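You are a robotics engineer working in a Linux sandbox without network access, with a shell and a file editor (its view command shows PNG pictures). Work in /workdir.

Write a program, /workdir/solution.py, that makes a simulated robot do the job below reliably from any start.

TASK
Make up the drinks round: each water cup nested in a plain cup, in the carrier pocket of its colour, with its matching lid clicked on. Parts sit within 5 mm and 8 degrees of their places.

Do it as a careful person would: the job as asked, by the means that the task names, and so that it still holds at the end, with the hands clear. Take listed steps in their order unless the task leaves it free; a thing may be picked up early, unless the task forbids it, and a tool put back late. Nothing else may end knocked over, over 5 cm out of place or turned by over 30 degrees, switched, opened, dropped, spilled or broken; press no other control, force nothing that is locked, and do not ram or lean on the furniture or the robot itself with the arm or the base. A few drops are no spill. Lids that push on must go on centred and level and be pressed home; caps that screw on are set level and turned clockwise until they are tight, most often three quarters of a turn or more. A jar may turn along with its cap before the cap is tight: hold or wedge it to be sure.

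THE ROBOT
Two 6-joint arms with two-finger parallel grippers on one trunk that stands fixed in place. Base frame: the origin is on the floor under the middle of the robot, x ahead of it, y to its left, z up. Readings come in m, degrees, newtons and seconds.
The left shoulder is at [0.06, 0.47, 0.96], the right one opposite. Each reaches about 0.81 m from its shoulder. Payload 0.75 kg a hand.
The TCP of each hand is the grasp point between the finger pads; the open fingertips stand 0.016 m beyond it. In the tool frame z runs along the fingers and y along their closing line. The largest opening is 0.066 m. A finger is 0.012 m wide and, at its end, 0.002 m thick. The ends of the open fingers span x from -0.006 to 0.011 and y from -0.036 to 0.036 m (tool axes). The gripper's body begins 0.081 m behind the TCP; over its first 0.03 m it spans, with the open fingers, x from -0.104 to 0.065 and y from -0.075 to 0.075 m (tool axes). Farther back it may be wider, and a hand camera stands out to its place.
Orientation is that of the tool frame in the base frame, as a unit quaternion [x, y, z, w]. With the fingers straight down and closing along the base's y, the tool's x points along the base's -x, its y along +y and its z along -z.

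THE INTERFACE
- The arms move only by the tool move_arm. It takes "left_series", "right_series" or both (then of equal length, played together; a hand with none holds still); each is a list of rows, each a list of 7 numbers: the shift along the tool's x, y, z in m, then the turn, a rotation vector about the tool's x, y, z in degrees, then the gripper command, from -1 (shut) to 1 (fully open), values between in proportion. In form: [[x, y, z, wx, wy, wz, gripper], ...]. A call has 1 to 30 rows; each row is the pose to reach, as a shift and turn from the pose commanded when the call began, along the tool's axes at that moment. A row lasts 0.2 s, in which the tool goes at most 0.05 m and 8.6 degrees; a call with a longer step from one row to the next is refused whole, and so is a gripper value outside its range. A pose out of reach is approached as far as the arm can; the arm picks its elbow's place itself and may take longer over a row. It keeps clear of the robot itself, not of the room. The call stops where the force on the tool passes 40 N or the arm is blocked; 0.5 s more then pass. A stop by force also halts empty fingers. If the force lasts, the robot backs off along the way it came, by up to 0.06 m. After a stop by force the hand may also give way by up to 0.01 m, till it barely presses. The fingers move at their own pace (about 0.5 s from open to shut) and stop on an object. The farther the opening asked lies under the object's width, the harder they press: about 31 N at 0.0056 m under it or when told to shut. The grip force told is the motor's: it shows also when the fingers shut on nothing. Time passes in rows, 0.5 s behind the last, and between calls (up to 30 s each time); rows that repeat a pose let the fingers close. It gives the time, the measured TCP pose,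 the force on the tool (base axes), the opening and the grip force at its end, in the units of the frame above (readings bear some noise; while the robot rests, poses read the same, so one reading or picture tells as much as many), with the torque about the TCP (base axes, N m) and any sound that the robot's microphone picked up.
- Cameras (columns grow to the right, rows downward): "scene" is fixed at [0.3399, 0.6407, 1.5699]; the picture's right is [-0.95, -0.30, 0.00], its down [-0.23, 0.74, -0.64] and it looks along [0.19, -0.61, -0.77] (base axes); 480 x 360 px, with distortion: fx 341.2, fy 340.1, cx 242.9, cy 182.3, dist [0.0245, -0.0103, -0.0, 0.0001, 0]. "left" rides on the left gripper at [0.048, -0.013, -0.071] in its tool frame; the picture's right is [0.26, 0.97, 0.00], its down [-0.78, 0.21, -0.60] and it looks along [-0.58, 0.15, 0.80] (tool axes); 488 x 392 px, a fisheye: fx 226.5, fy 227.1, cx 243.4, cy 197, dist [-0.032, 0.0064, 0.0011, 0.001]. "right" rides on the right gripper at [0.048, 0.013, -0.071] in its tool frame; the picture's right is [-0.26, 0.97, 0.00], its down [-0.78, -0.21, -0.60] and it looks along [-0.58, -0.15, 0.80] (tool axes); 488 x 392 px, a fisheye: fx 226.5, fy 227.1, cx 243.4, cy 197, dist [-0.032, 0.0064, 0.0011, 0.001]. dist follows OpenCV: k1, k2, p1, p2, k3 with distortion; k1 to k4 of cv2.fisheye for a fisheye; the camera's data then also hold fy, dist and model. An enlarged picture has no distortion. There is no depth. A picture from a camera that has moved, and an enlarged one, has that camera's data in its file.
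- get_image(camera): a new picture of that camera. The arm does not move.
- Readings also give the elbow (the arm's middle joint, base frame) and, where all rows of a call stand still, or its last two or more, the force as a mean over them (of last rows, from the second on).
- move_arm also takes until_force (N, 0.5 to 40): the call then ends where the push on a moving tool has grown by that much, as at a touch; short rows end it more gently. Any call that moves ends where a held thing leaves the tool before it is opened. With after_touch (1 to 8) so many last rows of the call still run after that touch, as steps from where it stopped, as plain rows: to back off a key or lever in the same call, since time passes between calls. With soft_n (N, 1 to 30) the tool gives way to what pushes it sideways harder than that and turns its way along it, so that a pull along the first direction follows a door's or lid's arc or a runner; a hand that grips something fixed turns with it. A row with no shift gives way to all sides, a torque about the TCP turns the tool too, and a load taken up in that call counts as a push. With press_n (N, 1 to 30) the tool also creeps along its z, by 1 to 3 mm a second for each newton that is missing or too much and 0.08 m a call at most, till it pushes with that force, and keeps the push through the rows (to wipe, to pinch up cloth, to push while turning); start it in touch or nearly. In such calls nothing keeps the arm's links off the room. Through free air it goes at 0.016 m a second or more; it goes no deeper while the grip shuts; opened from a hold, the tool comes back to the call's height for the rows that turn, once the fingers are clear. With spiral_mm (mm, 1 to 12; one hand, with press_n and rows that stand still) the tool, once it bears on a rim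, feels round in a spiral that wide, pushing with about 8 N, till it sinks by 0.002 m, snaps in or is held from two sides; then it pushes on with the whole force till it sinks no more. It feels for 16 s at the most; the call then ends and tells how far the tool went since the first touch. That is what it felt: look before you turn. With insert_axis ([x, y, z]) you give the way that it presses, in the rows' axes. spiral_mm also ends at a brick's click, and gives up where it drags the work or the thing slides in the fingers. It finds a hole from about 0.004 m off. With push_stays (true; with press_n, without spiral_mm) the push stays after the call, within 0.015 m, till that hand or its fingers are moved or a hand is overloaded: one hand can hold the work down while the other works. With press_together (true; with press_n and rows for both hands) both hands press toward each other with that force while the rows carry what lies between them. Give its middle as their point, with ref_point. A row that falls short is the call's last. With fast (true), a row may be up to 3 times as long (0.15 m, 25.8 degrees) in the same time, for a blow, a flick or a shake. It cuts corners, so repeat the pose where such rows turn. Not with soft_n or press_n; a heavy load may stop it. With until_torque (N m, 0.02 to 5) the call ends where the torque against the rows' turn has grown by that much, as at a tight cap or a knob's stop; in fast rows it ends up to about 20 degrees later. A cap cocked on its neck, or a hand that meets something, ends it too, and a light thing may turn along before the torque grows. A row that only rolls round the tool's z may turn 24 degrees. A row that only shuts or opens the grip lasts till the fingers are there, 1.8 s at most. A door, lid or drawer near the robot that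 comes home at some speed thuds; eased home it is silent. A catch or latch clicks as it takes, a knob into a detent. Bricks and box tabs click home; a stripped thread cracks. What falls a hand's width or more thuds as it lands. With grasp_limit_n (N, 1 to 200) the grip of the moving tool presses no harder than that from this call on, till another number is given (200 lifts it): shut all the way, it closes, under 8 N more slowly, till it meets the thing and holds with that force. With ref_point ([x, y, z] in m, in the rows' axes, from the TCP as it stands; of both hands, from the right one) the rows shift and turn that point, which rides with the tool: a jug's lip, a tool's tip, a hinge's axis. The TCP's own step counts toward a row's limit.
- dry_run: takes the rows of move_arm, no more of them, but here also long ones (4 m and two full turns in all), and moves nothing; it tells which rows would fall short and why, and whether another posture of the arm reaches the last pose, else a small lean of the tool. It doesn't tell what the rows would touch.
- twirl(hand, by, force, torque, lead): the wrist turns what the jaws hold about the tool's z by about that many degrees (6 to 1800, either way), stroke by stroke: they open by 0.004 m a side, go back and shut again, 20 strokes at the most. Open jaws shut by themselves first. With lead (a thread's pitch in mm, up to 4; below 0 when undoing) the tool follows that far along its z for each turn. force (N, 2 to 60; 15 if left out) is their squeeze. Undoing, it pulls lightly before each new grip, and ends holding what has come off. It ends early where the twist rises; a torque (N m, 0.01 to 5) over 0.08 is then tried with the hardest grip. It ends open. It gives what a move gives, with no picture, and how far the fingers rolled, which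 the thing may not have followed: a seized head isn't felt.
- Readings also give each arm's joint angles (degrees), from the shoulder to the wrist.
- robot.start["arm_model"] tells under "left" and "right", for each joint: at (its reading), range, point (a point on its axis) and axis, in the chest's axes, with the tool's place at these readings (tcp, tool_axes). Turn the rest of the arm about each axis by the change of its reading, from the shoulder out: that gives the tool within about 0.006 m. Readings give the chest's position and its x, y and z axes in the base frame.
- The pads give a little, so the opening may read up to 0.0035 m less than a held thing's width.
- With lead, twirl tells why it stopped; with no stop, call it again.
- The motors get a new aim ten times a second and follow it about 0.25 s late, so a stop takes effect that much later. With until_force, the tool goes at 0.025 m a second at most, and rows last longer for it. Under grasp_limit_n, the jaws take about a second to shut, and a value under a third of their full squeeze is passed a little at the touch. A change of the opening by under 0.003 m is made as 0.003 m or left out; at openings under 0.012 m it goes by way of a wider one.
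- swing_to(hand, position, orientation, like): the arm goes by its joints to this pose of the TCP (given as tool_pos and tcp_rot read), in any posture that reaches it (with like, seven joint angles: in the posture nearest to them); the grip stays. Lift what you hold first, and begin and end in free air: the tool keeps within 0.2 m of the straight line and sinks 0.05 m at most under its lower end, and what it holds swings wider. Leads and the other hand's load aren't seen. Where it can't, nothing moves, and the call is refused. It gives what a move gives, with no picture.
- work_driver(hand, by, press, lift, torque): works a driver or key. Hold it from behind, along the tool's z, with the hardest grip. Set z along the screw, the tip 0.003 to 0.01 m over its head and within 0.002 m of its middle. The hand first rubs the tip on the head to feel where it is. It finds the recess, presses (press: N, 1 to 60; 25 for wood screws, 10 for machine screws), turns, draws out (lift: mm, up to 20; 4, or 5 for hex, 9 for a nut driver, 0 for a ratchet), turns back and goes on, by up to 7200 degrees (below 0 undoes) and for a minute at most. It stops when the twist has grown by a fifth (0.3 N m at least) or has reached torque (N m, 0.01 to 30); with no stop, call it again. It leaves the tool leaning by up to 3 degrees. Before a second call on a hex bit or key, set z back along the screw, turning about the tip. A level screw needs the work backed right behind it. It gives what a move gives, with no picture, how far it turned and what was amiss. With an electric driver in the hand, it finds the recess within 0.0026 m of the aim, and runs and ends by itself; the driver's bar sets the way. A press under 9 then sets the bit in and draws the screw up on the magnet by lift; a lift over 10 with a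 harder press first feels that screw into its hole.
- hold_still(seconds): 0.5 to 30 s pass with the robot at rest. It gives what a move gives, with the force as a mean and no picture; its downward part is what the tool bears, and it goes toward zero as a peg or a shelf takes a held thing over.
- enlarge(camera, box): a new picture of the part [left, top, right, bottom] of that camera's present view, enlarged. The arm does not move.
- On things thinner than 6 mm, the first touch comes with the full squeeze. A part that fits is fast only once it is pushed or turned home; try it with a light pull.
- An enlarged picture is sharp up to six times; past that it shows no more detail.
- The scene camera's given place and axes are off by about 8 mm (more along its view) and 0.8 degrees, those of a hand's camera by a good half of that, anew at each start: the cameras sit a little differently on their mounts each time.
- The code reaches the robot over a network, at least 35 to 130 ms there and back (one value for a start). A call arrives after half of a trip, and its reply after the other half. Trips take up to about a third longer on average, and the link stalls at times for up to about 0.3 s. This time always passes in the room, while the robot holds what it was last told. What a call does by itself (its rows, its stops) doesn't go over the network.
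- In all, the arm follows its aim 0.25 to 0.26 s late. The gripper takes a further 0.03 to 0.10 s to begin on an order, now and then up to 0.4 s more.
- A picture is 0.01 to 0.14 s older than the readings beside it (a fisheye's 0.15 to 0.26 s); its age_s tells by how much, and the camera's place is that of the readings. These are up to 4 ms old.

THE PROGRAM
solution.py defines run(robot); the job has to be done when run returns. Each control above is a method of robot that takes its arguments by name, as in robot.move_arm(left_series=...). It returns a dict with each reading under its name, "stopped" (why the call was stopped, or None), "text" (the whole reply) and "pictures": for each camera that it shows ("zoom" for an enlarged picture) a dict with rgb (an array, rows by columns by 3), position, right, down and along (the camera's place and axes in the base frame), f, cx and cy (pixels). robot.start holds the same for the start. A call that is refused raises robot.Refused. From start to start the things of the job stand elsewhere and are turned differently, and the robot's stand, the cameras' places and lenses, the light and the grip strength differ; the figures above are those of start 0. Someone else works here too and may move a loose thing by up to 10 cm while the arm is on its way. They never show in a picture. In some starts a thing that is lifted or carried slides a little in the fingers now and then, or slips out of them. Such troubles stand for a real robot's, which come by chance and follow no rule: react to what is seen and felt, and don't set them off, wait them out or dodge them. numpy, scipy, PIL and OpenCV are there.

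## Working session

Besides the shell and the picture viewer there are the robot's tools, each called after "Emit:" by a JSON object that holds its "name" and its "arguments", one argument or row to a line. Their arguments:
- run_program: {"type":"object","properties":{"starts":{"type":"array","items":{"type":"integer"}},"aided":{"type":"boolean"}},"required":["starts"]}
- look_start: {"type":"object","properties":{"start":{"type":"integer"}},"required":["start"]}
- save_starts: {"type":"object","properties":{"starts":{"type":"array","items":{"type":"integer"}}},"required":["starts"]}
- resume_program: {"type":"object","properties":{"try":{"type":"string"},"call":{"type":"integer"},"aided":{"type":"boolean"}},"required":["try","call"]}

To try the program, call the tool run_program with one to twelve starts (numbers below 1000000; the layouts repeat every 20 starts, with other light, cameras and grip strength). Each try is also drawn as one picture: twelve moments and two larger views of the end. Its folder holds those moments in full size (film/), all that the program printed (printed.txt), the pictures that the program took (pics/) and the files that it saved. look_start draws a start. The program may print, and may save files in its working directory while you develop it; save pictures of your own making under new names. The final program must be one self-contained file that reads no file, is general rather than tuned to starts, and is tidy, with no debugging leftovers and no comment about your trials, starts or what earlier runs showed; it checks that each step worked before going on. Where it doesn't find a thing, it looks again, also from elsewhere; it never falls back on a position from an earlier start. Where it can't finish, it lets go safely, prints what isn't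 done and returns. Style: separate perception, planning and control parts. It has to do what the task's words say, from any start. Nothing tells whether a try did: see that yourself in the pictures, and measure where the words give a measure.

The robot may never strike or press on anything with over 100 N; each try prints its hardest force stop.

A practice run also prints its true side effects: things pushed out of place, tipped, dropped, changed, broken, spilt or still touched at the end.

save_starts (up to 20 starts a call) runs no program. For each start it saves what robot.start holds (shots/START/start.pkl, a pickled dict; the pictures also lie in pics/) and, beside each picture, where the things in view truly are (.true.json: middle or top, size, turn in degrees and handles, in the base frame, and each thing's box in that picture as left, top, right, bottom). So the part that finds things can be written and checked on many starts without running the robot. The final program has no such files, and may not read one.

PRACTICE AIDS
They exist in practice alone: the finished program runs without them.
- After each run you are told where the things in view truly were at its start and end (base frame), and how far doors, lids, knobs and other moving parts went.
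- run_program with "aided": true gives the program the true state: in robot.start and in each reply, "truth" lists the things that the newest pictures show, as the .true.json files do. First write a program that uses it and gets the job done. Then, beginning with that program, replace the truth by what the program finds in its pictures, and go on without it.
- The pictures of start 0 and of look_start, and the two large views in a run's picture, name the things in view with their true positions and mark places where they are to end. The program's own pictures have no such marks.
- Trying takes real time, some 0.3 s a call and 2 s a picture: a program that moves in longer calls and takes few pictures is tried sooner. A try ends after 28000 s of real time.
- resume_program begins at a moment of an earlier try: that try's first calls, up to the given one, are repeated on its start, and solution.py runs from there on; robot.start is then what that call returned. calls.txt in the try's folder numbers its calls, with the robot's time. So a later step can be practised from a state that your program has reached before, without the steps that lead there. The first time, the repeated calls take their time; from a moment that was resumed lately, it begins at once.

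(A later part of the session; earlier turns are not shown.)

View /workdir/pics/m.png

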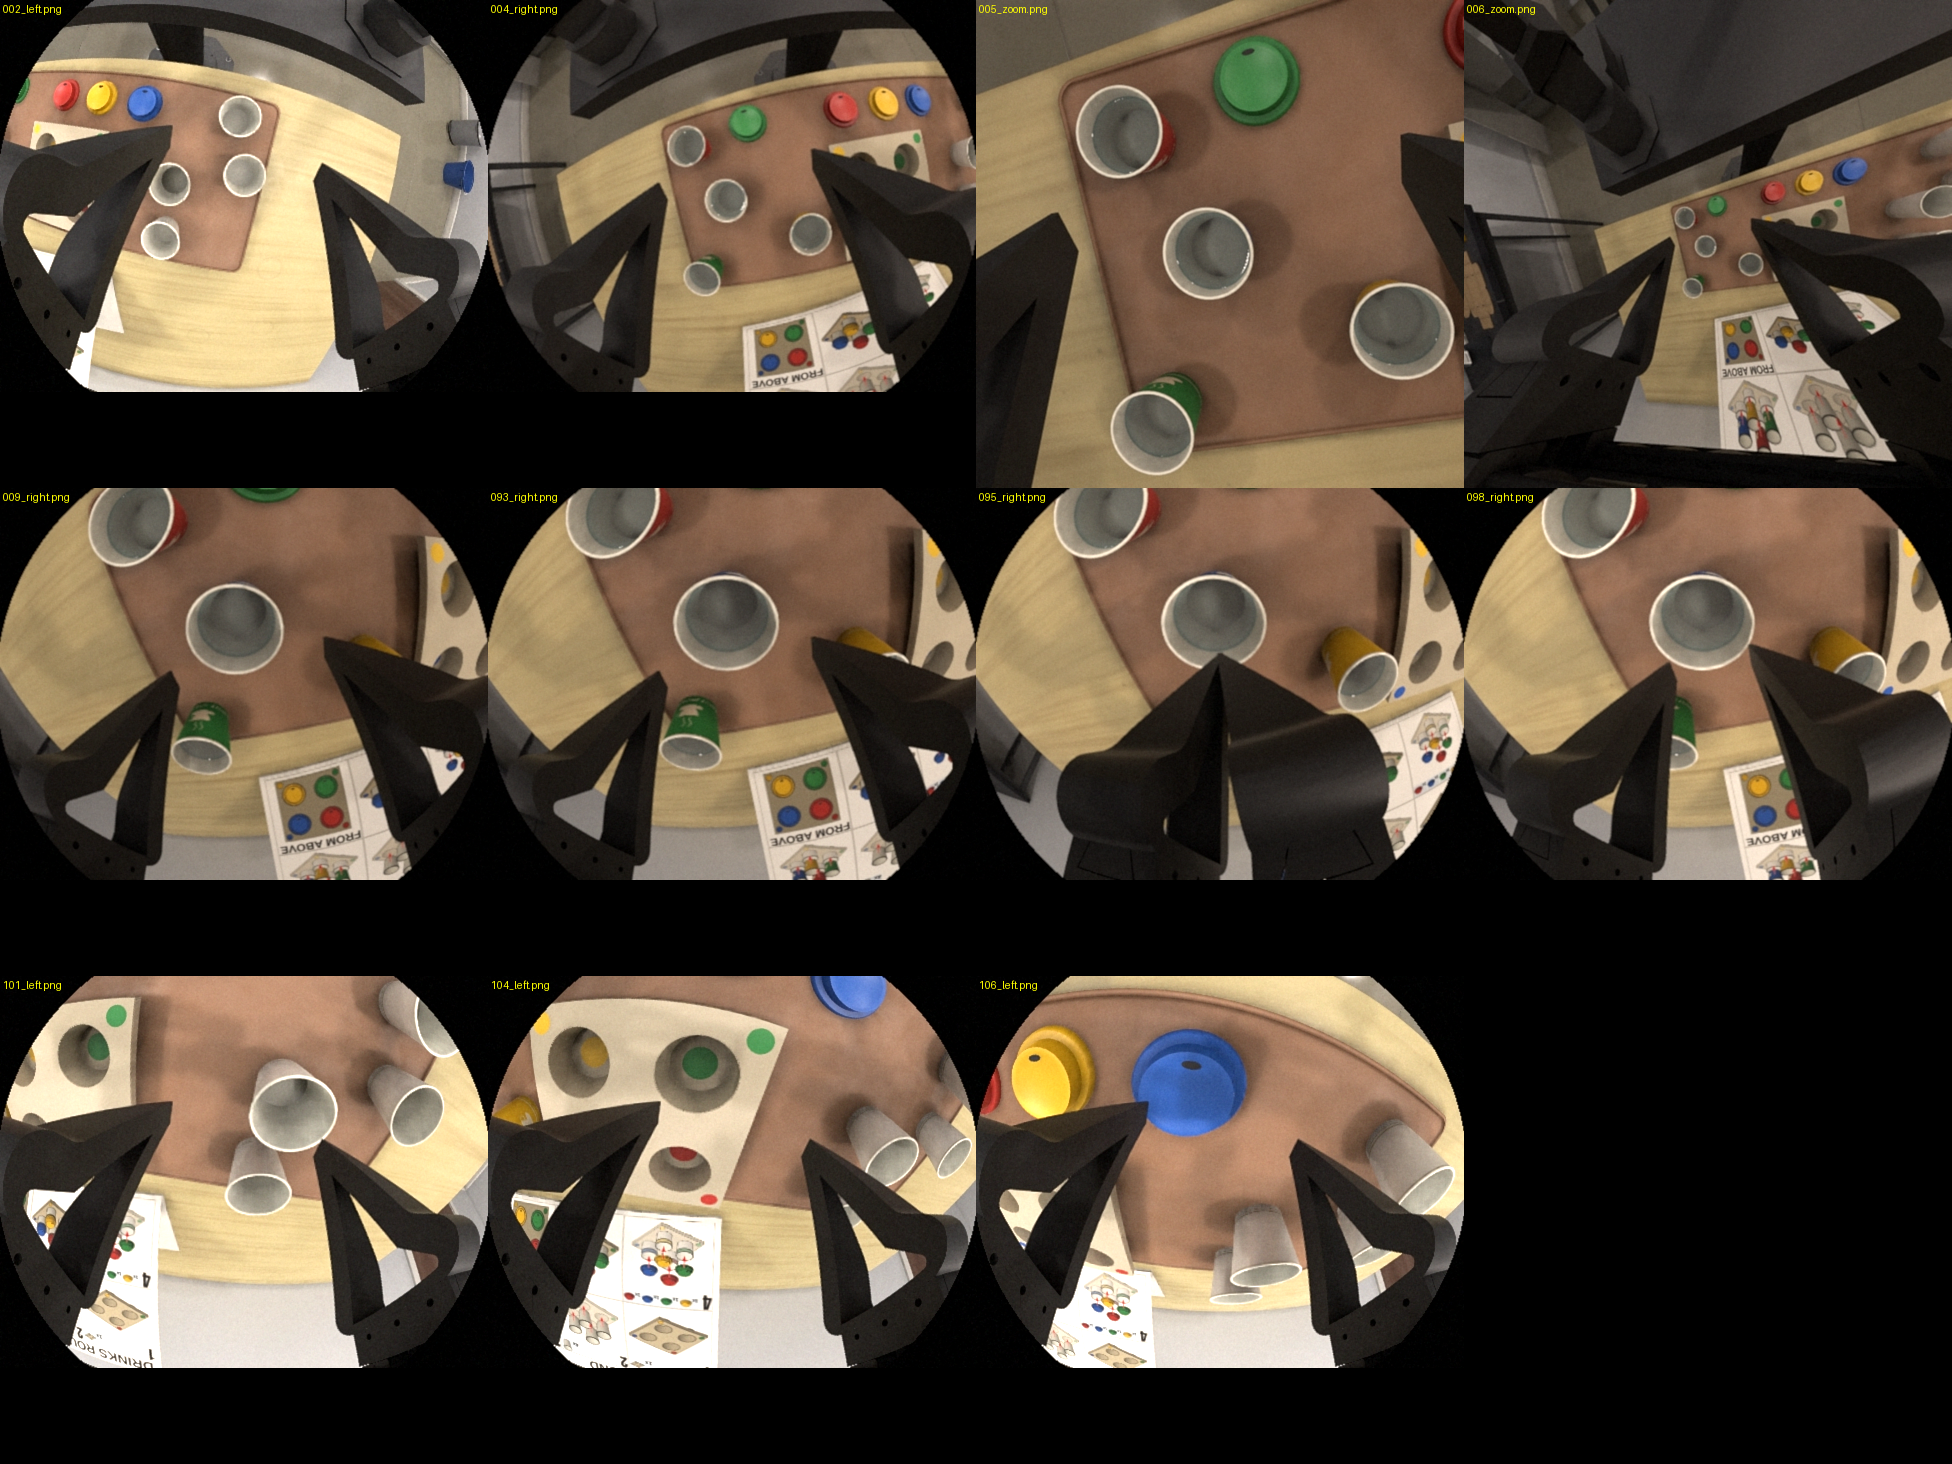

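```bash
cd /workdir; cat > dev/kin0.py <<'E'
import numpy as np, math
from scipy.spatial.transform import Rotation as Rot
def rotv(v):
    v=np.asarray(v,float);a=np.linalg.norm(v)
    if a<1e-12: return np.eye(3)
    k=v/a;K=np.array([[0,-k[2],k[1]],[k[2],0,-k[0]],[-k[1],k[0],0]])
    return np.eye(3)+math.sin(a)*K+(1-math.cos(a))*K@K
def logr(R): return Rot.from_matrix(R).as_rotvec()
def tool_rot(az,tilt):
    return rotv([0,0,az])@rotv([0,-tilt,0])@np.diag([-1.,1,-1])
class Kin:
    USED=[0,1,3,4,5,6]
    def __init__(s,start,h):
        m=start['arm_model'][h];o=np.array(start['chest position'])
        s.q0=np.radians(m['at'])[s.USED];s.rng=np.radians(m['range'])[s.USED]
        s.pt=np.array(m['point'])[s.USED]+o;ax=np.array(m['axis'])[s.USED];s.ax=ax/np.linalg.norm(ax,axis=1)[:,None]
        s.p0=np.array(m['tcp'])+o;s.R0=Rot.from_matrix(np.array(m['tool_axes']).T).as_matrix()
        s.shoulder=s.pt[1]
    def fk(s,q,jac=False):
        R=np.eye(3);t=np.zeros(3);A=[];P=[]
        for j in range(6):
            A.append(R@s.ax[j]);P.append(R@s.pt[j]+t)
            Q=rotv(s.ax[j]*(q[j]-s.q0[j]));t=t+R@(s.pt[j]-Q@s.pt[j]);R=R@Q
        p=R@s.p0+t;Rt=R@s.R0
        if not jac: return p,Rt
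        A=np.array(A);return p,Rt,np.vstack([np.cross(A,p-np.array(P)).T,A.T])
    def ik(s,p,R,q):
        q=np.array(q,float)
        for i in range(60):
            a,B,J=s.fk(q,True);e=np.r_[p-a,logr(R@B.T)]
            W=np.array([1,1,1,.2,.2,.2]);J=J*W[:,None];e=e*W
            if np.linalg.norm(e)<1e-6: break
            d=np.linalg.solve(J.T@J+1e-6*np.eye(6),J.T@e);q+=d*min(1,.3/np.abs(d).max())
        return q,np.linalg.norm(e)
E
cat > dev/t1.py <<'E'
import sys;sys.path.insert(0,'dev')
from kin0 import *
import pickle,json
np.set_printoptions(precision=3,suppress=True,linewidth=160)
s=pickle.load(open('shots/5/start.pkl','rb'))
K={h:Kin(s,h) for h in('left','right')}
log=pickle.load(open('runs/004_start5/log.pkl','rb'))
for r in log[::12]:
    if 'left_tool_pos' not in r: continue
    for h in K:
        q=np.radians(r[h+'_joint angles'])[Kin.USED];p,R=K[h].fk(q)
        print(h,(p-r[h+'_tool_pos'])*1000,np.degrees(logr(R@Rot.from_quat(r[h+'_tcp_rot']).as_matrix().T)),end='  ')
    print()
k=K['left']
for tilt in [0,15,25,35,45,52]:
    row=[]
    for d in np.arange(0.25,0.78,0.04):
        az=-0.7;p=k.shoulder*[1,1,0]+[d*np.cos(az),d*np.sin(az),0.83]
        q,e=k.ik(p,tool_rot(az,np.radians(tilt)),np.radians([40,20,100,0,40,0]))
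        row.append('%.2f:%s'%(d,'--' if e>1e-4 else '%d/%d'%(np.degrees(q[2]),np.degrees(q[4]))))
    print(tilt,' '.join(row))
for i in range(20):
    for t in json.load(open(f'shots/{i}/pics/000_scene.true.json'))['things']:
        if t['name']=='cup carrier':
            c=np.array(t['centre'][:2]);out=[]
            for dx,dy in[(1,1),(1,-1),(-1,1),(-1,-1)]:
                p=c+.045*np.array([dx,dy]);out.append('%.2f/%.2f'%(np.linalg.norm(p-[.06,.47]),np.linalg.norm(p-[.06,-.47])))
            print(i,out)
E
python3 dev/t1.py
```

```text
left [-0.048 -0.362 -0.168] [-0.051 -0.043 -0.047]  right [ 0.323 -0.091  0.495] [ 0.059 -0.054 -0.056]  
left [ 0.386 -0.234 -0.19 ] [0.067 0.025 0.059]  right [ 0.273 -0.128  0.129] [ 0.002  0.047 -0.055]  
left [ 0.058 -0.307 -0.048] [ 0.073 -0.008 -0.058]  right [ 0.03  -0.358 -0.001] [-0.087 -0.021 -0.085]  
left [0.229 0.022 0.163] [-0.038 -0.119  0.07 ]  right [ 0.087  0.262 -0.119] [-0.079  0.01   0.013]  
left [ 0.574  0.138 -0.197] [ 0.013 -0.032  0.07 ]  right [0.046 0.162 0.107] [-0.019  0.061  0.117]  
left [0.13  0.149 0.334] [0.066 0.047 0.041]  right [ 0.127  0.107 -0.166] [ 0.042 -0.051 -0.004]  
left [0.074 0.266 0.275] [ 0.006 -0.006  0.069]  right [-0.018 -0.359 -0.192] [-0.     0.028  0.007]  
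left [0.074 0.266 0.575] [ 0.006 -0.006  0.069]  right [ 0.557 -0.162  0.539] [ 0.044 -0.032  0.008]  
0 0.25:140/39 0.29:132/42 0.33:123/44 0.37:114/48 0.41:104/52 0.45:93/57 0.49:81/62 0.53:67/69 0.57:48/78 0.61:-- 0.65:-- 0.69:-- 0.73:-- 0.77:--
15 0.25:151/21 0.29:143/22 0.33:135/24 0.37:126/27 0.41:117/31 0.45:107/35 0.49:97/39 0.53:85/44 0.57:72/51 0.61:55/59 0.65:24/74 0.69:-- 0.73:-- 0.77:--
25 0.25:157/6 0.29:150/7 0.33:142/10 0.37:133/12 0.41:125/16 0.45:116/19 0.49:106/24 0.53:95/28 0.57:83/34 0.61:69/40 0.65:51/49 0.69:-- 0.73:-- 0.77:--
35 0.25:164/-10 0.29:156/-8 0.33:149/-6 0.37:140/-3 0.41:132/0 0.45:123/3 0.49:114/7 0.53:104/12 0.57:93/17 0.61:81/23 0.65:66/30 0.69:47/40 0.73:-- 0.77:--
45 0.25:170/-31 0.29:162/-28 0.33:154/-25 0.37:146/-21 0.41:138/-17 0.45:129/-13 0.49:120/-8 0.53:111/-3 0.57:101/1 0.61:89/6 0.65:76/13 0.69:61/20 0.73:38/32 0.77:--
52 0.25:173/-51 0.29:165/-44 0.33:158/-39 0.37:150/-34 0.41:141/-30 0.45:133/-25 0.49:124/-20 0.53:115/-15 0.57:105/-10 0.61:94/-4 0.65:82/1 0.69:68/8 0.73:49/18 0.77:--
0 ['0.70/0.77', '0.76/0.71', '0.63/0.70', '0.70/0.64']
1 ['0.66/0.74', '0.72/0.68', '0.59/0.68', '0.66/0.61']
2 ['0.67/0.65', '0.73/0.59', '0.61/0.59', '0.68/0.52']
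3 ['0.71/0.69', '0.77/0.64', '0.64/0.63', '0.71/0.56']
4 ['0.67/0.75', '0.73/0.69', '0.60/0.69', '0.67/0.62']
5 ['0.68/0.64', '0.75/0.58', '0.63/0.58', '0.70/0.52']
6 ['0.69/0.65', '0.75/0.59', '0.63/0.59', '0.70/0.52']
7 ['0.75/0.66', '0.82/0.61', '0.69/0.59', '0.76/0.53']
8 ['0.72/0.67', '0.79/0.62', '0.66/0.61', '0.73/0.55']
9 ['0.64/0.70', '0.70/0.64', '0.58/0.65', '0.65/0.58']
10 ['0.74/0.74', '0.80/0.68', '0.68/0.67', '0.74/0.61']
11 ['0.76/0.72', '0.82/0.67', '0.69/0.65', '0.76/0.60']
12 ['0.60/0.74', '0.66/0.67', '0.54/0.68', '0.60/0.61']
13 ['0.61/0.73', '0.67/0.66', '0.54/0.68', '0.61/0.60']
14 ['0.62/0.71', '0.69/0.65', '0.56/0.65', '0.63/0.58']
15 ['0.64/0.69', '0.70/0.63', '0.58/0.64', '0.65/0.57']
16 ['0.54/0.81', '0.59/0.74', '0.47/0.76', '0.52/0.69']
17 ['0.62/0.73', '0.68/0.66', '0.55/0.67', '0.62/0.60']
18 ['0.71/0.62', '0.78/0.57', '0.65/0.56', '0.72/0.50']
19 ['0.65/0.78', '0.70/0.72', '0.57/0.73', '0.64/0.66']
```

```bash
cd /workdir; cat > dev/xbase.py <<'E'
import pickle
LOG=[]
def keep(tag,r):
    d=dict(r);d['tag']=tag;LOG.append(d);return r
def dump(): pickle.dump(LOG,open('log.pkl','wb'))
np.set_printoptions(precision=2,suppress=True,linewidth=200)
class X:
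    def __init__(s,robot,h):
        s.robot=robot;s.h=h;s.r=robot.start;s.g=1.0;s.k=Kin(robot.start,h)
        s.p=np.array(s.r[h+'_tool_pos']);s.R=tool_rot(0,0)
        s.swing(s.p+[0,0.03 if h=='left' else -0.03,0.0],s.R)
    def swing(s,p,R):
        s.r=s.robot.swing_to(hand=s.h,position=[float(v) for v in p],orientation=[float(v) for v in Rot.from_matrix(R).as_quat()],like=s.r[s.h+'_joint angles'])
        s.p=np.array(p);s.R=R;s.note('swing')
    def read(s):
        return np.array(s.r[s.h+'_tool_pos']),Rot.from_quat(s.r[s.h+'_tcp_rot']).as_matrix()
    def q(s): return np.radians(s.r[s.h+'_joint angles'])[Kin.USED]
    def radial(s,p,tilt,daz=0):
        d=np.array(p)-s.k.shoulder;return tool_rot(math.atan2(d[1],d[0])+np.radians(daz),np.radians(tilt))
    def note(s,tag):
        pm,Rm=s.read();qc,e=s.k.ik(s.p,s.R,s.q());s.qc=qc
        keep(dict(h=s.h,p=s.p.copy(),R=s.R.copy(),qc=qc,tag=tag),s.r)
        print(s.h[0],tag,'t',s.r['time_s'],'p',s.p*1000,'e',(pm-s.p)*1000,'q',np.degrees(s.q()),'dq',np.degrees(s.q()-qc),'F',s.r[s.h+'_ft_force'],'op',s.r[s.h+'_opening'],s.r[s.h+'_finger_force'],s.r['stopped'],[k for k in s.r if 'reach' in k or 'sound' in k])
    def go(s,p,R=None,g=None,step=0.03,hold=0,tag='',**kw):
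        R=s.R if R is None else R
        g=s.g if g is None else g
        d=s.R.T@(np.array(p)-s.p); w=np.degrees(logr(s.R.T@R))
        n=max(1,math.ceil(max(np.linalg.norm(d)/step,np.linalg.norm(w)/6)))
        rows=[list(d*k/n)+list(w*k/n)+[g] for k in range(1,n+1)]
        rows+= [rows[-1]]*hold
        s.r=s.robot.move_arm(**{s.h+'_series':[[float(v) for v in r] for r in rows]},**kw)
        s.p=np.array(p,float);s.R=R;s.g=g
        s.note(tag)
        return s.r
    def pic(s,tag='',cam=None):
        return keep(dict(h=s.h,tag=tag),s.robot.get_image(camera=cam or s.h))
    def zoom(s,box,tag='',cam=None):
        return keep(dict(h=s.h,tag=tag),s.robot.enlarge(camera=cam or s.h,box=box))
def truth(robot,name):
    return [np.array(t['centre']) for t in robot.start['truth'] if t['name']==name]
E
cat dev/kin0.py dev/xbase.py - > solution.py <<'E'
def run(robot):
    keep(dict(tag='start'),robot.start)
    A={h:X(robot,h) for h in('left','right')}
    car=truth(robot,'cup carrier')[0];lids=truth(robot,'cup lid')
    for h,sg in(('left',1),('right',-1)):
        p=[0.30,sg*0.38,1.05];A[h].go(p,A[h].radial(p,10),tag='park')
    def near_tilt(a,p,extra=0):
        for t in range(0,55,3):
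            q,e=a.k.ik(p,a.radial(p,t),np.radians([40,20,100,0,40,0]))
            if e<1e-4 and q[2]>np.radians(38): return max(t,extra)
        return None
    for h,sg,name in(('left',1,'plain cup'),('right',-1,'water cup')):
        a=A[h];a.pic('park')
        for p,t in(([car[0]-.12,car[1]+sg*.25,1.02],15),([car[0]-.14,car[1]+sg*.12,1.02],20)):
            a.go(p,a.radial(p,t),hold=2,tag='survey');a.pic('survey')
        for c,t in zip(truth(robot,name),(0,45,20,33)):
            p=np.array([c[0],c[1],0.90]);t=near_tilt(a,p,t)
            a.go(p,a.radial(p,t),hold=2,tag='hover');a.pic('hover')
            a.go(p-[0,0,.035],hold=2,tag='low');a.pic('low')
            a.go(p)
        p=np.array([car[0]+.045,car[1]+sg*.045,0.90]);t=near_tilt(a,p)
        if t is None: p[0]-=.02;t=50
        a.go(p,a.radial(p,t),hold=2,tag='carrier');a.pic('carrier')
        if h=='left':
            for j in range(6):
                q0=a.qc.copy()
                for dq in (.4,.8,1.2,1.6,1.2,.8,.4,0,-.4,-.8,-1.2,-1.6,-1.2,-.8,-.4,0):
                    q=q0.copy();q[j]+=np.radians(dq)*(0.8 if j<3 else 1.5)
                    a.go(*a.k.fk(q),tag='j%d'%j)
                    if abs(dq)==1.6: a.pic('joint')
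        a.go(p-[0,0,.04],hold=2,tag='carrier low');a.pic('carrier low')
        p=np.array([car[0]-.045,car[1]+sg*.045,0.87]);t=near_tilt(a,p)
        a.go(p,a.radial(p,t),hold=2,tag='carrier');a.pic('carrier');a.zoom([120,30,370,280],'carrier')
        l=sorted(lids,key=lambda c:-sg*c[1])
        for c,t in((l[0],10),(l[1],45)):
            p=np.array([c[0],c[1],0.88]);t=near_tilt(a,p,t)
            a.go(p,a.radial(p,t),hold=2,tag='lid');a.pic('lid');a.zoom([170,60,320,210],'lid')
        for g in(0.5,0,-.5,-1,1):
            a.go(a.p,g=g,hold=3,tag='fingers');a.pic('fingers')
        p=[0.30,sg*0.38,1.05];a.go(a.p+[0,0,.08]);a.go(p,a.radial(p,10),tag='park')
    dump()
E
```

```text
(no output)
```

Emit:
{"name": "run_program", "arguments": {
  "starts": [0,5,10],
  "aided": true
}}

```text
start 0: the program ran to its end; ended at 178 s after 212 calls; force stops 0; side effects: none; picture: runs/005_start0/film.png
truly, at the start (base frame, m): cup carrier middle [0.579, 0.005, 0.771], turned -87.0 degrees; plain cup middle [0.642, 0.281, 0.786], turned -171.0 degrees; water cup middle [0.526, -0.237, 0.786], turned 39.0 degrees; plain cup middle [0.577, 0.372, 0.786], turned -165.0 degrees; water cup middle [0.412, -0.281, 0.786], turned 9.0 degrees; plain cup middle [0.404, 0.285, 0.786], turned 178.0 degrees; water cup middle [0.641, -0.276, 0.786], turned 31.0 degrees; plain cup middle [0.441, 0.38, 0.786], turned -153.0 degrees; water cup middle [0.616, -0.162, 0.786], turned -177.0 degrees; cup lid middle [0.512, 0.167, 0.763], turned -91.0 degrees; cup lid middle [0.423, 0.193, 0.763], turned -89.0 degrees; cup lid middle [0.428, -0.077, 0.763], turned -89.0 degrees; cup lid middle [0.425, 0.103, 0.763], turned -89.0 degrees; drinks tray middle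 [0.534, 0.06, 0.754], turned -89.0 degrees
truly, at the end (base frame, m): cup carrier middle [0.585, -0.024, 0.771], turned -86.0 degrees; plain cup middle [0.642, 0.281, 0.786], turned -171.0 degrees; water cup middle [0.526, -0.237, 0.786], turned 39.0 degrees; plain cup middle [0.577, 0.372, 0.786], turned -165.0 degrees; water cup middle [0.412, -0.281, 0.786], turned 9.0 degrees; plain cup middle [0.404, 0.285, 0.786], turned 178.0 degrees; water cup middle [0.641, -0.276, 0.786], turned 31.0 degrees; plain cup middle [0.441, 0.38, 0.786], turned -153.0 degrees; water cup middle [0.616, -0.162, 0.786], turned -177.0 degrees; cup lid middle [0.512, 0.167, 0.763], turned -91.0 degrees; cup lid middle [0.423, 0.193, 0.763], turned -89.0 degrees; cup lid middle [0.428, -0.077, 0.763], turned -89.0 degrees; cup lid middle [0.425, 0.103, 0.763], turned -89.0 degrees
.08 -0.2   0.31  0.35] F [18.1, 9.5, -2.7] op 0.066 0.1 None []
r low t 153.3 p [ 616. -162.  865.] e [-1.3 -2.4 -5.6] q [28.9 42.9 68.8 -0.2 35.9  0.2] dq [-0.07  0.25  0.4  -0.2  -0.09  0.25] F [2.7, 2.7, 4.8] op 0.066 0.1 None []
r  t 154.4 p [ 616. -162.  900.] e [ -6.4  -4.7 -37.7] q [28.9 42.9 67.2 -0.2 40.5  0.1] dq [-0.07  2.77  1.18 -0.2  -0.39  0.15] F [-3.6, -1.6, -7.1] op 0.066 0.0 None []
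r carrier t 156.5 p [624. -40. 900.] e [ -1.7  -4.6 -13.3] q [37.2 54.6 44.3 -0.2 40.6  0.1] dq [-0.11  0.36  1.17 -0.2  -0.06  0.15] F [-20.8, -16.3, -0.4] op 0.066 0.2 None []
r carrier low t 157.9 p [624. -40. 860.] e [-0.1 -2.5 -7.5] q [37.2 57.1 46.3 -0.2 35.4  0.1] dq [-0.11  0.47  0.06 -0.2   0.23  0.15] F [5.2, 2.8, 4.0] op 0.066 0.0 None []
r carrier t 160.0 p [534. -40. 870.] e [ -3.7  -4.8 -30.7] q [42.2 57.1 40.7 -0.3 66.9  0.1] dq [ 0.    2.3   0.86 -0.3  -0.5   0.15] F [-3.5, -2.9, -3.4] op 0.066 0.0 None []
r lid t 161.9 p [428. -77. 880.] e [ -1.8  -3.1 -23.3] q [46.8 37.4 73.6  0.1 61.7  0. ] dq [-0.06  2.71 -0.38  0.1   0.33  0.05] F [12.9, 13.0, -2.6] op 0.066 0.0 None []
r lid t 164.5 p [425. 103. 880.] e [ -1.7  -4.  -13. ] q [57.5 46.7 64.7 -0.2 25.4  0.3] dq [ 0.01  0.74  0.28 -0.2   0.74  0.35] F [-10.4, -15.2, 2.1] op 0.066 0.0 None []
r fingers t 166.2 p [425. 103. 880.] e [ -1.5  -3.  -12.2] q [57.6 46.7 64.6 -0.9 25.2  0.9] dq [ 0.11  0.74  0.18 -0.9   0.54  0.95] F [-4.3, -9.1, 2.3] op 0.05 0.1 None []
r fingers t 167.8 p [425. 103. 880.] e [ -2.1  -2.1 -11.9] q [57.6 46.8 64.6 -0.3 25.2  0.3] dq [ 0.11  0.84  0.18 -0.3   0.54  0.35] F [-8.5, -13.4, 1.0] op 0.033 0.0 None []
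r fingers t 169.5 p [425. 103. 880.] e [ -2.1  -1.9 -11.8] q [57.6 46.8 64.5 -0.3 25.2  0.3] dq [ 0.11  0.84  0.08 -0.3   0.54  0.35] F [-5.3, -7.3, 2.6] op 0.017 0.0 None []
r fingers t 171.1 p [425. 103. 880.] e [ -2.1  -1.7 -11.8] q [57.6 46.8 64.5 -0.2 25.1  0.3] dq [ 0.11  0.84  0.08 -0.2   0.44  0.35] F [-4.6, -7.4, 2.1] op 0.0 24.2 None []
r fingers t 172.9 p [425. 103. 880.] e [ -2.1  -1.5 -12. ] q [57.6 46.9 64.4 -0.1 25.1  0.3] dq [ 0.11  0.94 -0.02 -0.1   0.44  0.35] F [-5.0, -8.1, 0.7] op 0.0658 0.0 None []
r  t 174.2 p [425. 103. 960.] e [ -3.2  -2.  -40.2] q [57.6 44.  58.5  0.  36.3  0.2] dq [ 0.11  2.98  0.7  -0.    0.08  0.25] F [-1.8, -2.3, -6.1] op 0.0658 0.0 None []
r park t 178.2 p [ 300. -380. 1050.] e [ 1.5  3.  -7.1] q [ 21.2 -24.9 118.1  -0.1  77.7   0.5] dq [ 0.67  1.09  0.39 -0.1  -0.62  0.56] F [8.1, 3.5, 3.3] op 0.0658 0.1 None []

start 5: the program ran to its end; ended at 174 s after 212 calls; force stops 0; side effects: none; picture: runs/005_start5/film.png
truly, at the start (base frame, m): cup carrier middle [0.482, -0.074, 0.771], turned -92.0 degrees; plain cup middle [0.543, 0.145, 0.786], turned -75.0 degrees; water cup middle [0.332, -0.371, 0.786], turned -166.0 degrees; plain cup middle [0.423, 0.253, 0.786], turned 167.0 degrees; water cup middle [0.426, -0.334, 0.786], turned -39.0 degrees; plain cup middle [0.455, 0.148, 0.786], turned -107.0 degrees; water cup middle [0.54, -0.407, 0.786], turned -12.0 degrees; plain cup middle [0.34, 0.229, 0.786], turned 178.0 degrees; water cup middle [0.503, -0.226, 0.786], turned 93.0 degrees; cup lid middle [0.328, -0.113, 0.763], turned -92.0 degrees; cup lid middle [0.334, 0.067, 0.763], turned -92.0 degrees; cup lid middle [0.313, -0.278, 0.763], turned -92.0 degrees; cup lid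 middle [0.331, -0.023, 0.763], turned -92.0 degrees; drinks tray middle [0.437, -0.072, 0.754], turned -92.0 degrees; drinks leaflet middle [0.763, -0.166, 0.883], turned -84.0 degrees
truly, at the end (base frame, m): cup carrier middle [0.482, -0.074, 0.771], turned -92.0 degrees; plain cup middle [0.543, 0.145, 0.786], turned -75.0 degrees; water cup middle [0.332, -0.371, 0.786], turned -166.0 degrees; plain cup middle [0.423, 0.253, 0.786], turned 167.0 degrees; water cup middle [0.426, -0.334, 0.786], turned -39.0 degrees; plain cup middle [0.455, 0.148, 0.786], turned -107.0 degrees; water cup middle [0.54, -0.407, 0.786], turned -12.0 degrees; plain cup middle [0.34, 0.229, 0.786], turned 178.0 degrees; water cup middle [0.503, -0.226, 0.786], turned 93.0 degrees; cup lid middle [0.328, -0.113, 0.763], turned -92.0 degrees; cup lid middle [0.334, 0.067, 0.763], turned -92.0 degrees; cup lid middle [0.313, -0.278, 0.763], turned -92.0 degrees; cup lid middle [0.331, -0.023, 0.763], turned -92.0 degrees; drinks tray middle [0.437, -0.072, 0.754], turned -92.0 degrees
50.9 p [ 503. -226.  865.] e [-1.4 -1.6 -3. ] q [ 28.7  21.  107.9   0.3  18.6  -0.4] dq [-0.16  0.2   0.18  0.3   0.07 -0.36] F [1.8, 0.5, 5.2] op 0.0661 0.1 None []
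r  t 151.9 p [ 503. -226.  900.] e [ -5.1  -3.5 -24.7] q [ 28.7  19.3 106.5   0.3  23.9  -0.3] dq [-0.16  2.34  0.76  0.3  -0.44 -0.26] F [0.5, -1.2, -7.0] op 0.0661 0.1 None []
r carrier t 153.8 p [ 527. -119.  900.] e [-0.5 -3.3 -7.8] q [36.7 48.8 45.3  0.1 80.8 -0.1] dq [-0.24  0.47  0.51  0.1  -0.13 -0.06] F [-17.0, -13.1, -1.8] op 0.0661 0.1 None []
r carrier low t 155.3 p [ 527. -119.  860.] e [-1.  -2.1 -5.2] q [36.8 50.2 49.9  0.1 74.7  0. ] dq [-0.14  0.46  0.08  0.1   0.21  0.04] F [3.6, 1.3, 4.6] op 0.0661 0.0 None []
r carrier t 157.1 p [ 437. -119.  870.] e [ -1.9  -4.5 -24.6] q [42.8 40.3 70.3 -0.1 72.1 -0.2] dq [-0.17  2.87 -0.2  -0.1  -0.02 -0.16] F [12.5, 11.0, -4.0] op 0.0661 0.0 None []
r lid t 159.6 p [ 313. -278.  880.] e [-1.7  0.1 -9.8] q [ 37.4  -0.3 130.2  -0.1  42.    0.2] dq [ 0.18  2.06 -0.36 -0.1   0.16  0.24] F [7.5, 6.8, -2.7] op 0.0661 0.0 None []
r lid t 162.0 p [ 328. -113.  880.] e [-2.3 -3.9 -5.6] q [ 53.1   9.5 129.7   4.1  -2.9  -4.1] dq [-0.03  0.24  0.29  4.11  0.73 -4.07] F [-5.4, -6.1, 3.5] op 0.0661 0.0 None []
r fingers t 163.7 p [ 328. -113.  880.] e [-1.7 -2.4 -4.4] q [ 53.1   9.5 129.7   2.3  -3.3  -2. ] dq [-0.03  0.24  0.29  2.31  0.33 -1.97] F [-3.8, -3.8, 3.3] op 0.0502 0.0 None []
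r fingers t 165.3 p [ 328. -113.  880.] e [-1.6 -1.9 -4.1] q [ 53.1   9.5 129.7   1.1  -3.5  -1.4] dq [-0.03  0.24  0.29  1.11  0.13 -1.37] F [-1.2, -2.0, 4.1] op 0.0331 0.1 None []
r fingers t 166.7 p [ 328. -113.  880.] e [-1.9 -2.  -4.6] q [ 53.2   9.6 129.7   0.5  -3.3  -0.4] dq [ 0.07  0.34  0.29  0.51  0.33 -0.37] F [-2.4, -2.4, 3.0] op 0.016 0.1 None []
r fingers t 168.3 p [ 328. -113.  880.] e [-2.  -1.7 -4.8] q [ 53.1   9.6 129.6  -1.   -3.3   1.1] dq [-0.03  0.34  0.19 -0.99  0.33  1.13] F [-4.1, -3.1, 4.0] op 0.0 22.3 None []
r fingers t 170.1 p [ 328. -113.  880.] e [-1.7 -1.9 -5. ] q [ 53.1   9.6 129.5   0.5  -3.   -0.5] dq [-0.03  0.34  0.09  0.51  0.63 -0.47] F [-4.3, -4.1, 0.8] op 0.0657 0.1 None []
r  t 171.4 p [ 328. -113.  960.] e [ -3.2  -2.7 -19.7] q [ 53.2   0.4 124.5   0.5  12.8  -0.6] dq [ 0.07  1.92  0.69  0.5   0.04 -0.56] F [-0.7, 0.8, -7.5] op 0.0657 0.0 None []
r park t 173.9 p [ 300. -380. 1050.] e [-1.5  2.4 -9.9] q [ 21.  -25.2 118.9   0.2  77.7   0.1] dq [ 0.42  0.85  1.13  0.2  -0.63  0.14] F [1.6, 0.5, -5.7] op 0.0657 0.0 None []

start 10: the program ran to its end; ended at 194 s after 212 calls; force stops 0; side effects: none; picture: runs/005_start10/film.png
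truly, at the start (base frame, m): cup carrier middle [0.586, -0.052, 0.771], turned -88.0 degrees; plain cup middle [0.617, 0.132, 0.786], turned -89.0 degrees; water cup middle [0.495, -0.341, 0.786], turned 129.0 degrees; plain cup middle [0.587, 0.279, 0.786], turned 46.0 degrees; water cup middle [0.54, -0.228, 0.786], turned 109.0 degrees; plain cup middle [0.523, 0.138, 0.786], turned -107.0 degrees; water cup middle [0.591, -0.35, 0.786], turned -116.0 degrees; plain cup middle [0.473, 0.285, 0.786], turned 90.0 degrees; water cup middle [0.654, -0.249, 0.786], turned -105.0 degrees; cup lid middle [0.435, -0.103, 0.763], turned -88.0 degrees; cup lid middle [0.415, 0.182, 0.763], turned -4.0 degrees; cup lid middle [0.439, -0.193, 0.763], turned -88.0 degrees; cup lid middle [0.432, -0.013, 0.763], turned -88.0 degrees; drinks tray middle [0.541, -0.054, 0.754], turned -88.0 degrees
truly, at the end (base frame, m): cup carrier middle [0.586, -0.052, 0.771], turned -88.0 degrees; plain cup middle [0.617, 0.132, 0.786], turned -89.0 degrees; water cup middle [0.495, -0.341, 0.786], turned 129.0 degrees; plain cup middle [0.587, 0.279, 0.786], turned 46.0 degrees; water cup middle [0.54, -0.228, 0.786], turned 109.0 degrees; plain cup middle [0.523, 0.138, 0.786], turned -107.0 degrees; water cup middle [0.591, -0.35, 0.786], turned -116.0 degrees; plain cup middle [0.473, 0.285, 0.786], turned 90.0 degrees; water cup middle [0.654, -0.249, 0.786], turned -105.0 degrees; cup lid middle [0.435, -0.103, 0.763], turned -88.0 degrees; cup lid middle [0.415, 0.182, 0.763], turned -4.0 degrees; cup lid middle [0.439, -0.193, 0.763], turned -88.0 degrees; cup lid middle [0.432, -0.013, 0.763], turned -88.0 degrees
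e []
r low t 168.2 p [ 654. -249.  865.] e [-1.5 -0.3 -3.5] q [20.4 42.5 69.   0.1 36.2 -0.1] dq [-0.01  0.28 -0.19  0.09  0.57 -0.05] F [3.7, 2.1, 4.1] op 0.0659 0.0 None []
r  t 169.3 p [ 654. -249.  900.] e [ -8.2  -2.6 -37.5] q [20.4 42.4 68.1  0.1 40.2 -0.1] dq [-0.01  2.72  1.27  0.09 -0.33 -0.05] F [-1.5, -0.9, -7.4] op 0.0659 0.0 None []
r carrier t 171.7 p [631. -97. 900.] e [-3.4 -3.  -8.9] q [33.1 52.5 44.2  0.1 51.4  0. ] dq [-0.05 -0.1   1.59  0.09 -0.43  0.05] F [-21.5, -14.4, -2.6] op 0.0659 0.0 None []
r carrier low t 173.3 p [631. -97. 860.] e [-1.3 -1.4 -3.5] q [33.1 54.7 46.7  0.2 46.3 -0.1] dq [-0.05  0.16  0.11  0.19  0.39 -0.05] F [3.4, 2.8, 4.0] op 0.0659 0.0 None []
r carrier t 175.5 p [541. -97. 870.] e [-0.7 -3.2 -8.7] q [37.6 54.7 40.2 -0.1 77.1 -0.1] dq [-0.19  0.51  0.6  -0.11 -0.15 -0.05] F [-20.0, -16.1, -1.7] op 0.0659 0.1 None []
r lid t 177.8 p [ 439. -193.  880.] e [ -1.5  -2.9 -18.7] q [36.  24.8 94.7  0.1 53.2 -0.5] dq [-0.16  2.57 -0.54  0.09  0.63 -0.45] F [11.7, 8.4, -3.0] op 0.0659 0.0 None []
r lid t 180.3 p [ 435. -103.  880.] e [ -0.5  -4.3 -11.6] q [ 44.   21.3 111.7   3.8   3.4  -3.9] dq [-0.38  1.09  0.2   3.73  0.08 -3.79] F [6.6, 6.0, 0.3] op 0.0659 0.1 None []
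r fingers t 182.4 p [ 435. -103.  880.] e [ -0.8  -4.4 -11.8] q [ 44.   21.3 111.8   2.7   3.4  -2.9] dq [-0.38  1.09  0.3   2.63  0.08 -2.8 ] F [2.7, 2.2, 1.0] op 0.05 0.0 None []
r fingers t 184.2 p [ 435. -103.  880.] e [ -1.   -4.5 -12. ] q [ 44.1  21.3 111.8   1.2   3.4  -1.6] dq [-0.28  1.09  0.3   1.13  0.08 -1.5 ] F [3.3, 1.9, 0.3] op 0.0331 0.1 None []
r fingers t 186.0 p [ 435. -103.  880.] e [ -0.8  -4.9 -12. ] q [ 44.1  21.3 111.9  -0.3   3.4  -0.2] dq [-0.28  1.09  0.4  -0.37  0.08 -0.1 ] F [2.9, 2.1, -0.6] op 0.0169 0.1 None []
r fingers t 187.9 p [ 435. -103.  880.] e [ -1.9  -4.1 -12.4] q [ 44.1  21.3 111.9   3.2   3.4  -3.4] dq [-0.28  1.09  0.4   3.13  0.08 -3.29] F [1.7, 0.3, -1.2] op 0.0 24.1 None []
r fingers t 189.9 p [ 435. -103.  880.] e [ -1.5  -4.5 -12.4] q [ 44.1  21.3 111.9  -0.1   3.4  -0.4] dq [-0.28  1.09  0.4  -0.17  0.08 -0.3 ] F [1.4, 0.0, -1.7] op 0.0659 0.0 None []
r  t 191.4 p [ 435. -103.  960.] e [ -3.2  -2.7 -24.1] q [ 44.5  13.7 106.9  -0.6  17.5   0.6] dq [ 0.12  2.13  0.51 -0.62  0.42  0.65] F [-1.4, -1.0, -7.6] op 0.0659 0.0 None []
r park t 194.2 p [ 300. -380. 1050.] e [ 1.3  1.9 -8.6] q [ 20.8 -24.5 118.1   0.1  78.1   0.2] dq [ 0.25  1.53  0.38  0.09 -0.25  0.24] F [1.8, 1.3, -6.9] op 0.0659 0.1 None []
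```

```bash
cd /workdir; cat > dev/t2.py <<'E'
import sys;sys.path.insert(0,'dev')
from kin0 import *
import pickle,json
np.set_printoptions(precision=2,suppress=True,linewidth=200)
for s in (0,5,10):
    log=pickle.load(open(f'runs/005_start{s}/log.pkl','rb'))
    print(s,[ (r['tag']['tag'],[t['centre'][:2] for t in r['truth'] if 'carr' in t['name']]) for r in log if r.get('truth')][:12:2])
    for j in range(6):
        rs=[r for r in log if r['tag']['tag']=='j%d'%j]
        qc=np.degrees([r['tag']['qc'] for r in rs]);q=np.array([r['left_joint angles'] for r in rs])[:,Kin.USED]
        if j==0: print('q',q[0],'dq',q[0]-qc[0])
        print(j,'cmd',qc[:,j]-qc[-1,j]) if s==0 and j in(0,3) else 0
        print(j,'got',q[:,j]-qc[-1,j], 'others',np.ptp(q,axis=0))
E
python3 dev/t2.py; grep -E "^l (swing|park|surv|hover|low| t|carr|lid)" runs/005_start0/printed.txt | sed 's/op 0.*//' 
```

```text
0 [('start', [[0.579, 0.005]]), ('swing', [[0.579, 0.005]]), ('park', [[0.579, 0.005]]), ('survey', [[0.579, 0.005]]), ('survey', [[0.579, 0.005]]), ('hover', [[0.579, 0.005]])]
q [36.8 54.8 42.7 -0.1 44.6  0. ] dq [-0.19  0.11  1.71 -0.1  -0.78  0.04]
0 cmd [ 0.32  0.64  0.96  1.28  0.96  0.64  0.32  0.   -0.32 -0.64 -0.96 -1.28 -0.96 -0.64 -0.32  0.  ]
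0 got [ 0.13  0.43  0.73  1.13  1.13  0.63  0.33  0.03 -0.17 -0.67 -0.87 -1.17 -1.07 -0.67 -0.27 -0.07] others [2.3 1.  2.  0.7 1.4 1. ]
1 got [1.11 1.61 1.71 2.11 2.11 2.11 2.11 2.11 2.11 2.01 2.01 1.81 1.81 1.81 1.81 1.81] others [0.1 1.  1.1 0.4 0.9 0.5]
2 got [ 1.11  1.51  1.31  1.61  1.71  0.11  0.11  0.51  0.31 -0.79 -0.79 -0.79 -0.69 -0.69 -0.29  0.41] others [0.  0.  2.5 0.3 1.5 0.1]
3 cmd [ 0.6  1.2  1.8  2.4  1.8  1.2  0.6 -0.  -0.6 -1.2 -1.8 -2.4 -1.8 -1.2 -0.6  0. ]
3 got [ 0.5  0.6  1.5  2.3  2.   1.3  0.7  0.1 -0.6 -0.9 -1.9 -2.1 -2.1 -1.5 -0.7  0.1] others [0.  0.  0.6 4.4 0.6 0.1]
4 got [ 0.82  1.52  2.22  2.42  2.52  2.12  1.92  1.02  0.02 -1.38 -1.38 -1.58 -1.28 -0.58  0.12  0.22] others [0.  0.1 1.5 0.3 4.1 0.1]
5 got [ 0.64  1.04  1.64  2.04  2.04  1.44  1.04  0.44 -0.46 -1.16 -1.56 -2.06 -2.06 -1.76 -0.66 -0.36] others [0.  0.1 1.  0.5 0.8 4.1]
5 [('start', [[0.482, -0.074]]), ('swing', [[0.482, -0.074]]), ('park', [[0.482, -0.074]]), ('survey', [[0.482, -0.074]]), ('survey', [[0.482, -0.074]]), ('hover', [[0.482, -0.074]])]
q [47.  53.4 42.7  0.4 52.  -0.3] dq [-0.22  0.29  1.04  0.39 -0.28 -0.25]
0 got [ 0.1  0.4  0.8  1.2  1.2  0.9  0.5  0.3 -0.2 -0.5 -1.  -1.2 -1.2 -0.8 -0.4 -0.1] others [2.4 0.6 0.9 0.8 0.8 0.7]
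1 got [0.89 0.89 1.09 1.39 1.69 1.69 1.59 1.69 1.59 1.69 1.59 1.59 1.59 1.59 1.59 1.49] others [0.  0.8 0.8 0.2 0.9 0. ]
2 got [ 0.64  0.64  0.94  1.34  0.94  0.64  0.34  0.04 -0.26 -0.36 -0.66 -0.96 -0.96 -0.36 -0.46 -0.36] others [0.  0.1 2.3 0.6 0.8 0.1]
3 got [ 0.29  0.99  1.39  2.09  1.79  0.99  0.69  0.19 -0.11 -1.01 -1.41 -2.21 -1.91 -1.11 -0.91 -0.31] others [0.  0.1 0.8 4.3 0.9 0.4]
4 got [ 1.02  0.82  1.42  2.12  2.42  2.22  1.12  0.32  0.02 -0.68 -1.48 -1.88 -1.58 -1.48 -0.88 -0.48] others [0.  0.  0.8 0.4 4.3 0.1]
5 got [ 0.25  0.55  1.75  2.05  2.15  1.55  0.95  0.55 -0.15 -0.75 -1.25 -1.85 -1.85 -1.45 -1.15  0.05] others [0.  0.  0.6 0.3 0.8 4. ]
10 [('start', [[0.586, -0.052]]), ('swing', [[0.586, -0.052]]), ('park', [[0.586, -0.052]]), ('survey', [[0.586, -0.052]]), ('survey', [[0.586, -0.052]]), ('hover', [[0.586, -0.052]])]
q [40.1 58.8 41.8 -0.3 26.7  0.4] dq [-0.1   0.51  0.6  -0.3   0.15  0.44]
0 got [ 0.22  0.62  0.82  1.22  1.12  0.62  0.42  0.22 -0.18 -0.38 -0.78 -1.18 -0.98 -0.78 -0.48 -0.18] others [2.4 0.6 0.8 1.3 0.7 1.4]
1 got [1.21 1.41 1.61 2.11 2.11 2.11 2.11 2.11 2.11 2.11 2.01 2.01 2.01 1.91 1.91 1.91] others [0.1 0.9 1.1 0.6 0.8 0.2]
2 got [ 0.8  1.2  1.2  1.7  1.7  1.4  1.3  0.3  0.3  0.1 -0.  -0.4 -0.5 -0.6  0.2  1. ] others [0.  0.1 2.3 0.6 0.9 0.3]
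3 got [ 0.8  1.7  1.3  2.6  2.2  1.   0.9 -0.3 -0.8 -1.  -1.1 -2.4 -2.  -1.2 -0.6  0.6] others [0.  0.1 0.9 5.  0.6 1. ]
4 got [ 0.35  0.55  1.45  2.15  1.85  1.55  1.35  0.35 -0.45 -1.35 -1.75 -2.15 -1.65 -0.35 -0.55  0.15] others [0.  0.2 1.6 0.9 4.3 0.7]
5 got [ 0.74  1.54  1.54  2.44  1.74  1.14  0.44  0.74 -0.06 -0.76 -1.76 -2.76 -2.06 -1.56 -0.86 -0.06] others [0.  0.1 1.1 1.2 0.5 5.2]
l swing t 0.9 p [ 264.2  149.6 1087.9] e [  1.6  -3.9 -12.6] q [57.6  6.3 79.2  0.  96.6 57.5] dq [ 0.14  2.   -0.2  -0.04  0.28  0.08] F [7.0, -11.3, 5.6] 
l park t 4.0 p [ 300.  380. 1050.] e [-1.6 -3.7 -7.7] q [ 21.8 -25.1 118.4  -0.5  78.1   1.2] dq [ 1.25  0.9   0.67 -0.5  -0.22  1.24] F [6.3, -4.0, 3.7] 
l survey t 8.8 p [ 459.  255. 1020.] e [-0.1  4.  -8.7] q [27.9  9.2 88.7  0.  68.4 -0.2] dq [-0.41  0.58  0.66  0.    0.01 -0.16] F [-10.9, 5.1, -3.3] 
l survey t 10.9 p [ 439.  125. 1020.] e [-1.9  1.6 -8.5] q [42.3 17.7 77.4  0.  66.4  0.4] dq [-0.    0.58  0.4   0.    0.47  0.44] F [-10.5, 8.4, -3.1] 
l hover t 13.9 p [642. 281. 900.] e [-0.6  0.  -7.9] q [18.  52.2 39.3  0.  77.5 -0.4] dq [ 0.01  1.14 -0.97  0.    0.78 -0.36] F [-24.3, 7.4, -2.6] 
l low t 15.3 p [642. 281. 865.] e [ 0.4 -0.1 -5.8] q [18.  52.9 44.4 -0.1 71.3 -0.2] dq [ 0.01  0.91 -0.8  -0.1   0.44 -0.16] F [6.0, -1.0, 4.7] 
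l  t 16.4 p [642. 281. 900.] e [ -3.6   1.3 -22.7] q [18.  52.9 40.8 -0.1 76.6 -0.2] dq [ 0.01  1.84  0.53 -0.1  -0.12 -0.16] F [-12.6, 3.5, -4.0] 
l hover t 18.6 p [577. 372. 900.] e [ -5.1  -1.8 -21.5] q [ 11.1  20.1 110.7  -0.9   6.5   1. ] dq [ 0.36  2.07  0.52 -0.86 -0.34  1.01] F [11.6, -3.6, -3.2] 
l low t 20.0 p [577. 372. 865.] e [-2.7 -0.3 -2.3] q [ 10.8  22.3 112.2   1.    0.8  -1. ] dq [ 0.06 -0.11  0.61  1.22 -0.25 -1.18] F [2.9, -1.5, 5.1] 
l  t 21.0 p [577. 372. 900.] e [ -7.3   1.1 -25.4] q [ 10.7  20.3 111.2   0.6   6.2  -0.7] dq [-0.04  2.27  1.02  0.64 -0.64 -0.69] F [-1.3, 1.6, -7.2] 
l hover t 23.4 p [404. 285. 900.] e [  0.6   4.7 -11.2] q [ 27.6   4.5 121.4   0.2  35.7  -0.7] dq [-0.67  1.61  0.02  0.21 -0.08 -0.66] F [10.3, -4.4, -4.2] 
l low t 24.8 p [404. 285. 865.] e [-1.5  2.4 -1.2] q [ 28.    7.1 124.3   0.1  29.1  -0.4] dq [-0.27 -0.1   0.33  0.11  0.22 -0.36] F [3.2, 0.0, 5.2] 
l  t 25.9 p [404. 285. 900.] e [ -7.    4.2 -16.1] q [ 28.2   4.4 122.5   0.   35.5  -0.1] dq [-0.07  1.51  1.12  0.01 -0.28 -0.06] F [-0.8, 1.2, -7.5] 
l hover t 27.6 p [441. 380. 900.] e [ -4.3   0.  -12.6] q [ 13.5   0.4 131.8  -0.3  16.7   0.3] dq [ 0.21  1.51  0.51 -0.28 -0.17  0.33] F [9.6, -2.6, -1.9] 
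l low t 29.1 p [441. 380. 865.] e [-0.8 -0.5 -1.3] q [ 13.5   4.4 133.7  -0.5   9.2   0.4] dq [ 0.21  0.18  0.11 -0.47 -0.04  0.42] F [2.3, -1.2, 6.1] 
l  t 30.1 p [441. 380. 900.] e [ -6.2   1.2 -17.1] q [ 13.5   0.7 132.3  -0.8  16.1   0.8] dq [ 0.21  1.81  1.01 -0.78 -0.77  0.83] F [-0.8, 0.6, -7.4] 
l carrier t 33.8 p [624.  50. 900.] e [ -1.3   6.1 -12.9] q [36.3 54.6 43.2  0.1 44.5 -0.1] dq [-0.37 -0.09  2.21  0.1  -0.88 -0.06] F [-20.0, 15.5, -0.9] 
l carrier low t 111.0 p [624.  50. 860.] e [-0.6  0.  -7.8] q [36.7 57.8 43.7  0.  40.4 -0.1] dq [ 0.03  0.99 -0.88  0.01  0.74 -0.06] F [2.6, -2.7, 3.4] 
l carrier t 112.9 p [534.  50. 870.] e [ -3.5   4.5 -36.2] q [41.5 56.2 43.4 -0.3 66.   0.1] dq [-0.04  3.81 -1.11 -0.3   0.85  0.14] F [-2.7, 2.2, -5.5] 
l lid t 115.4 p [423. 193. 880.] e [ -2.6   0.  -18.9] q [37.5 22.7 98.3  0.2 51.4 -0.3] dq [ 0.16  2.55 -0.34  0.2   0.14 -0.26] F [10.8, -8.7, -2.8] 
l lid t 117.7 p [512. 167. 880.] e [-0.8  0.  -2.9] q [ 33.9  23.3 106.5  -0.2   5.8   0. ] dq [ 0.07  0.26 -0.13 -0.16  0.42  0.  ] F [1.7, -2.7, 5.7] 
l  t 127.5 p [512. 167. 960.] e [ -2.7   3.7 -26.8] q [ 33.6  17.1 102.4   0.2  18.5  -0.5] dq [-0.23  2.24  0.84  0.21 -0.13 -0.47] F [-1.9, 0.1, -7.1] 
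l park t 130.3 p [ 300.  380. 1050.] e [ 2.8 -3.6 -5.9] q [ 21.2 -24.9 117.9  -0.1  77.5   0.4] dq [ 0.65  1.1   0.17 -0.1  -0.82  0.44] F [8.3, -3.7, 3.9] 
```

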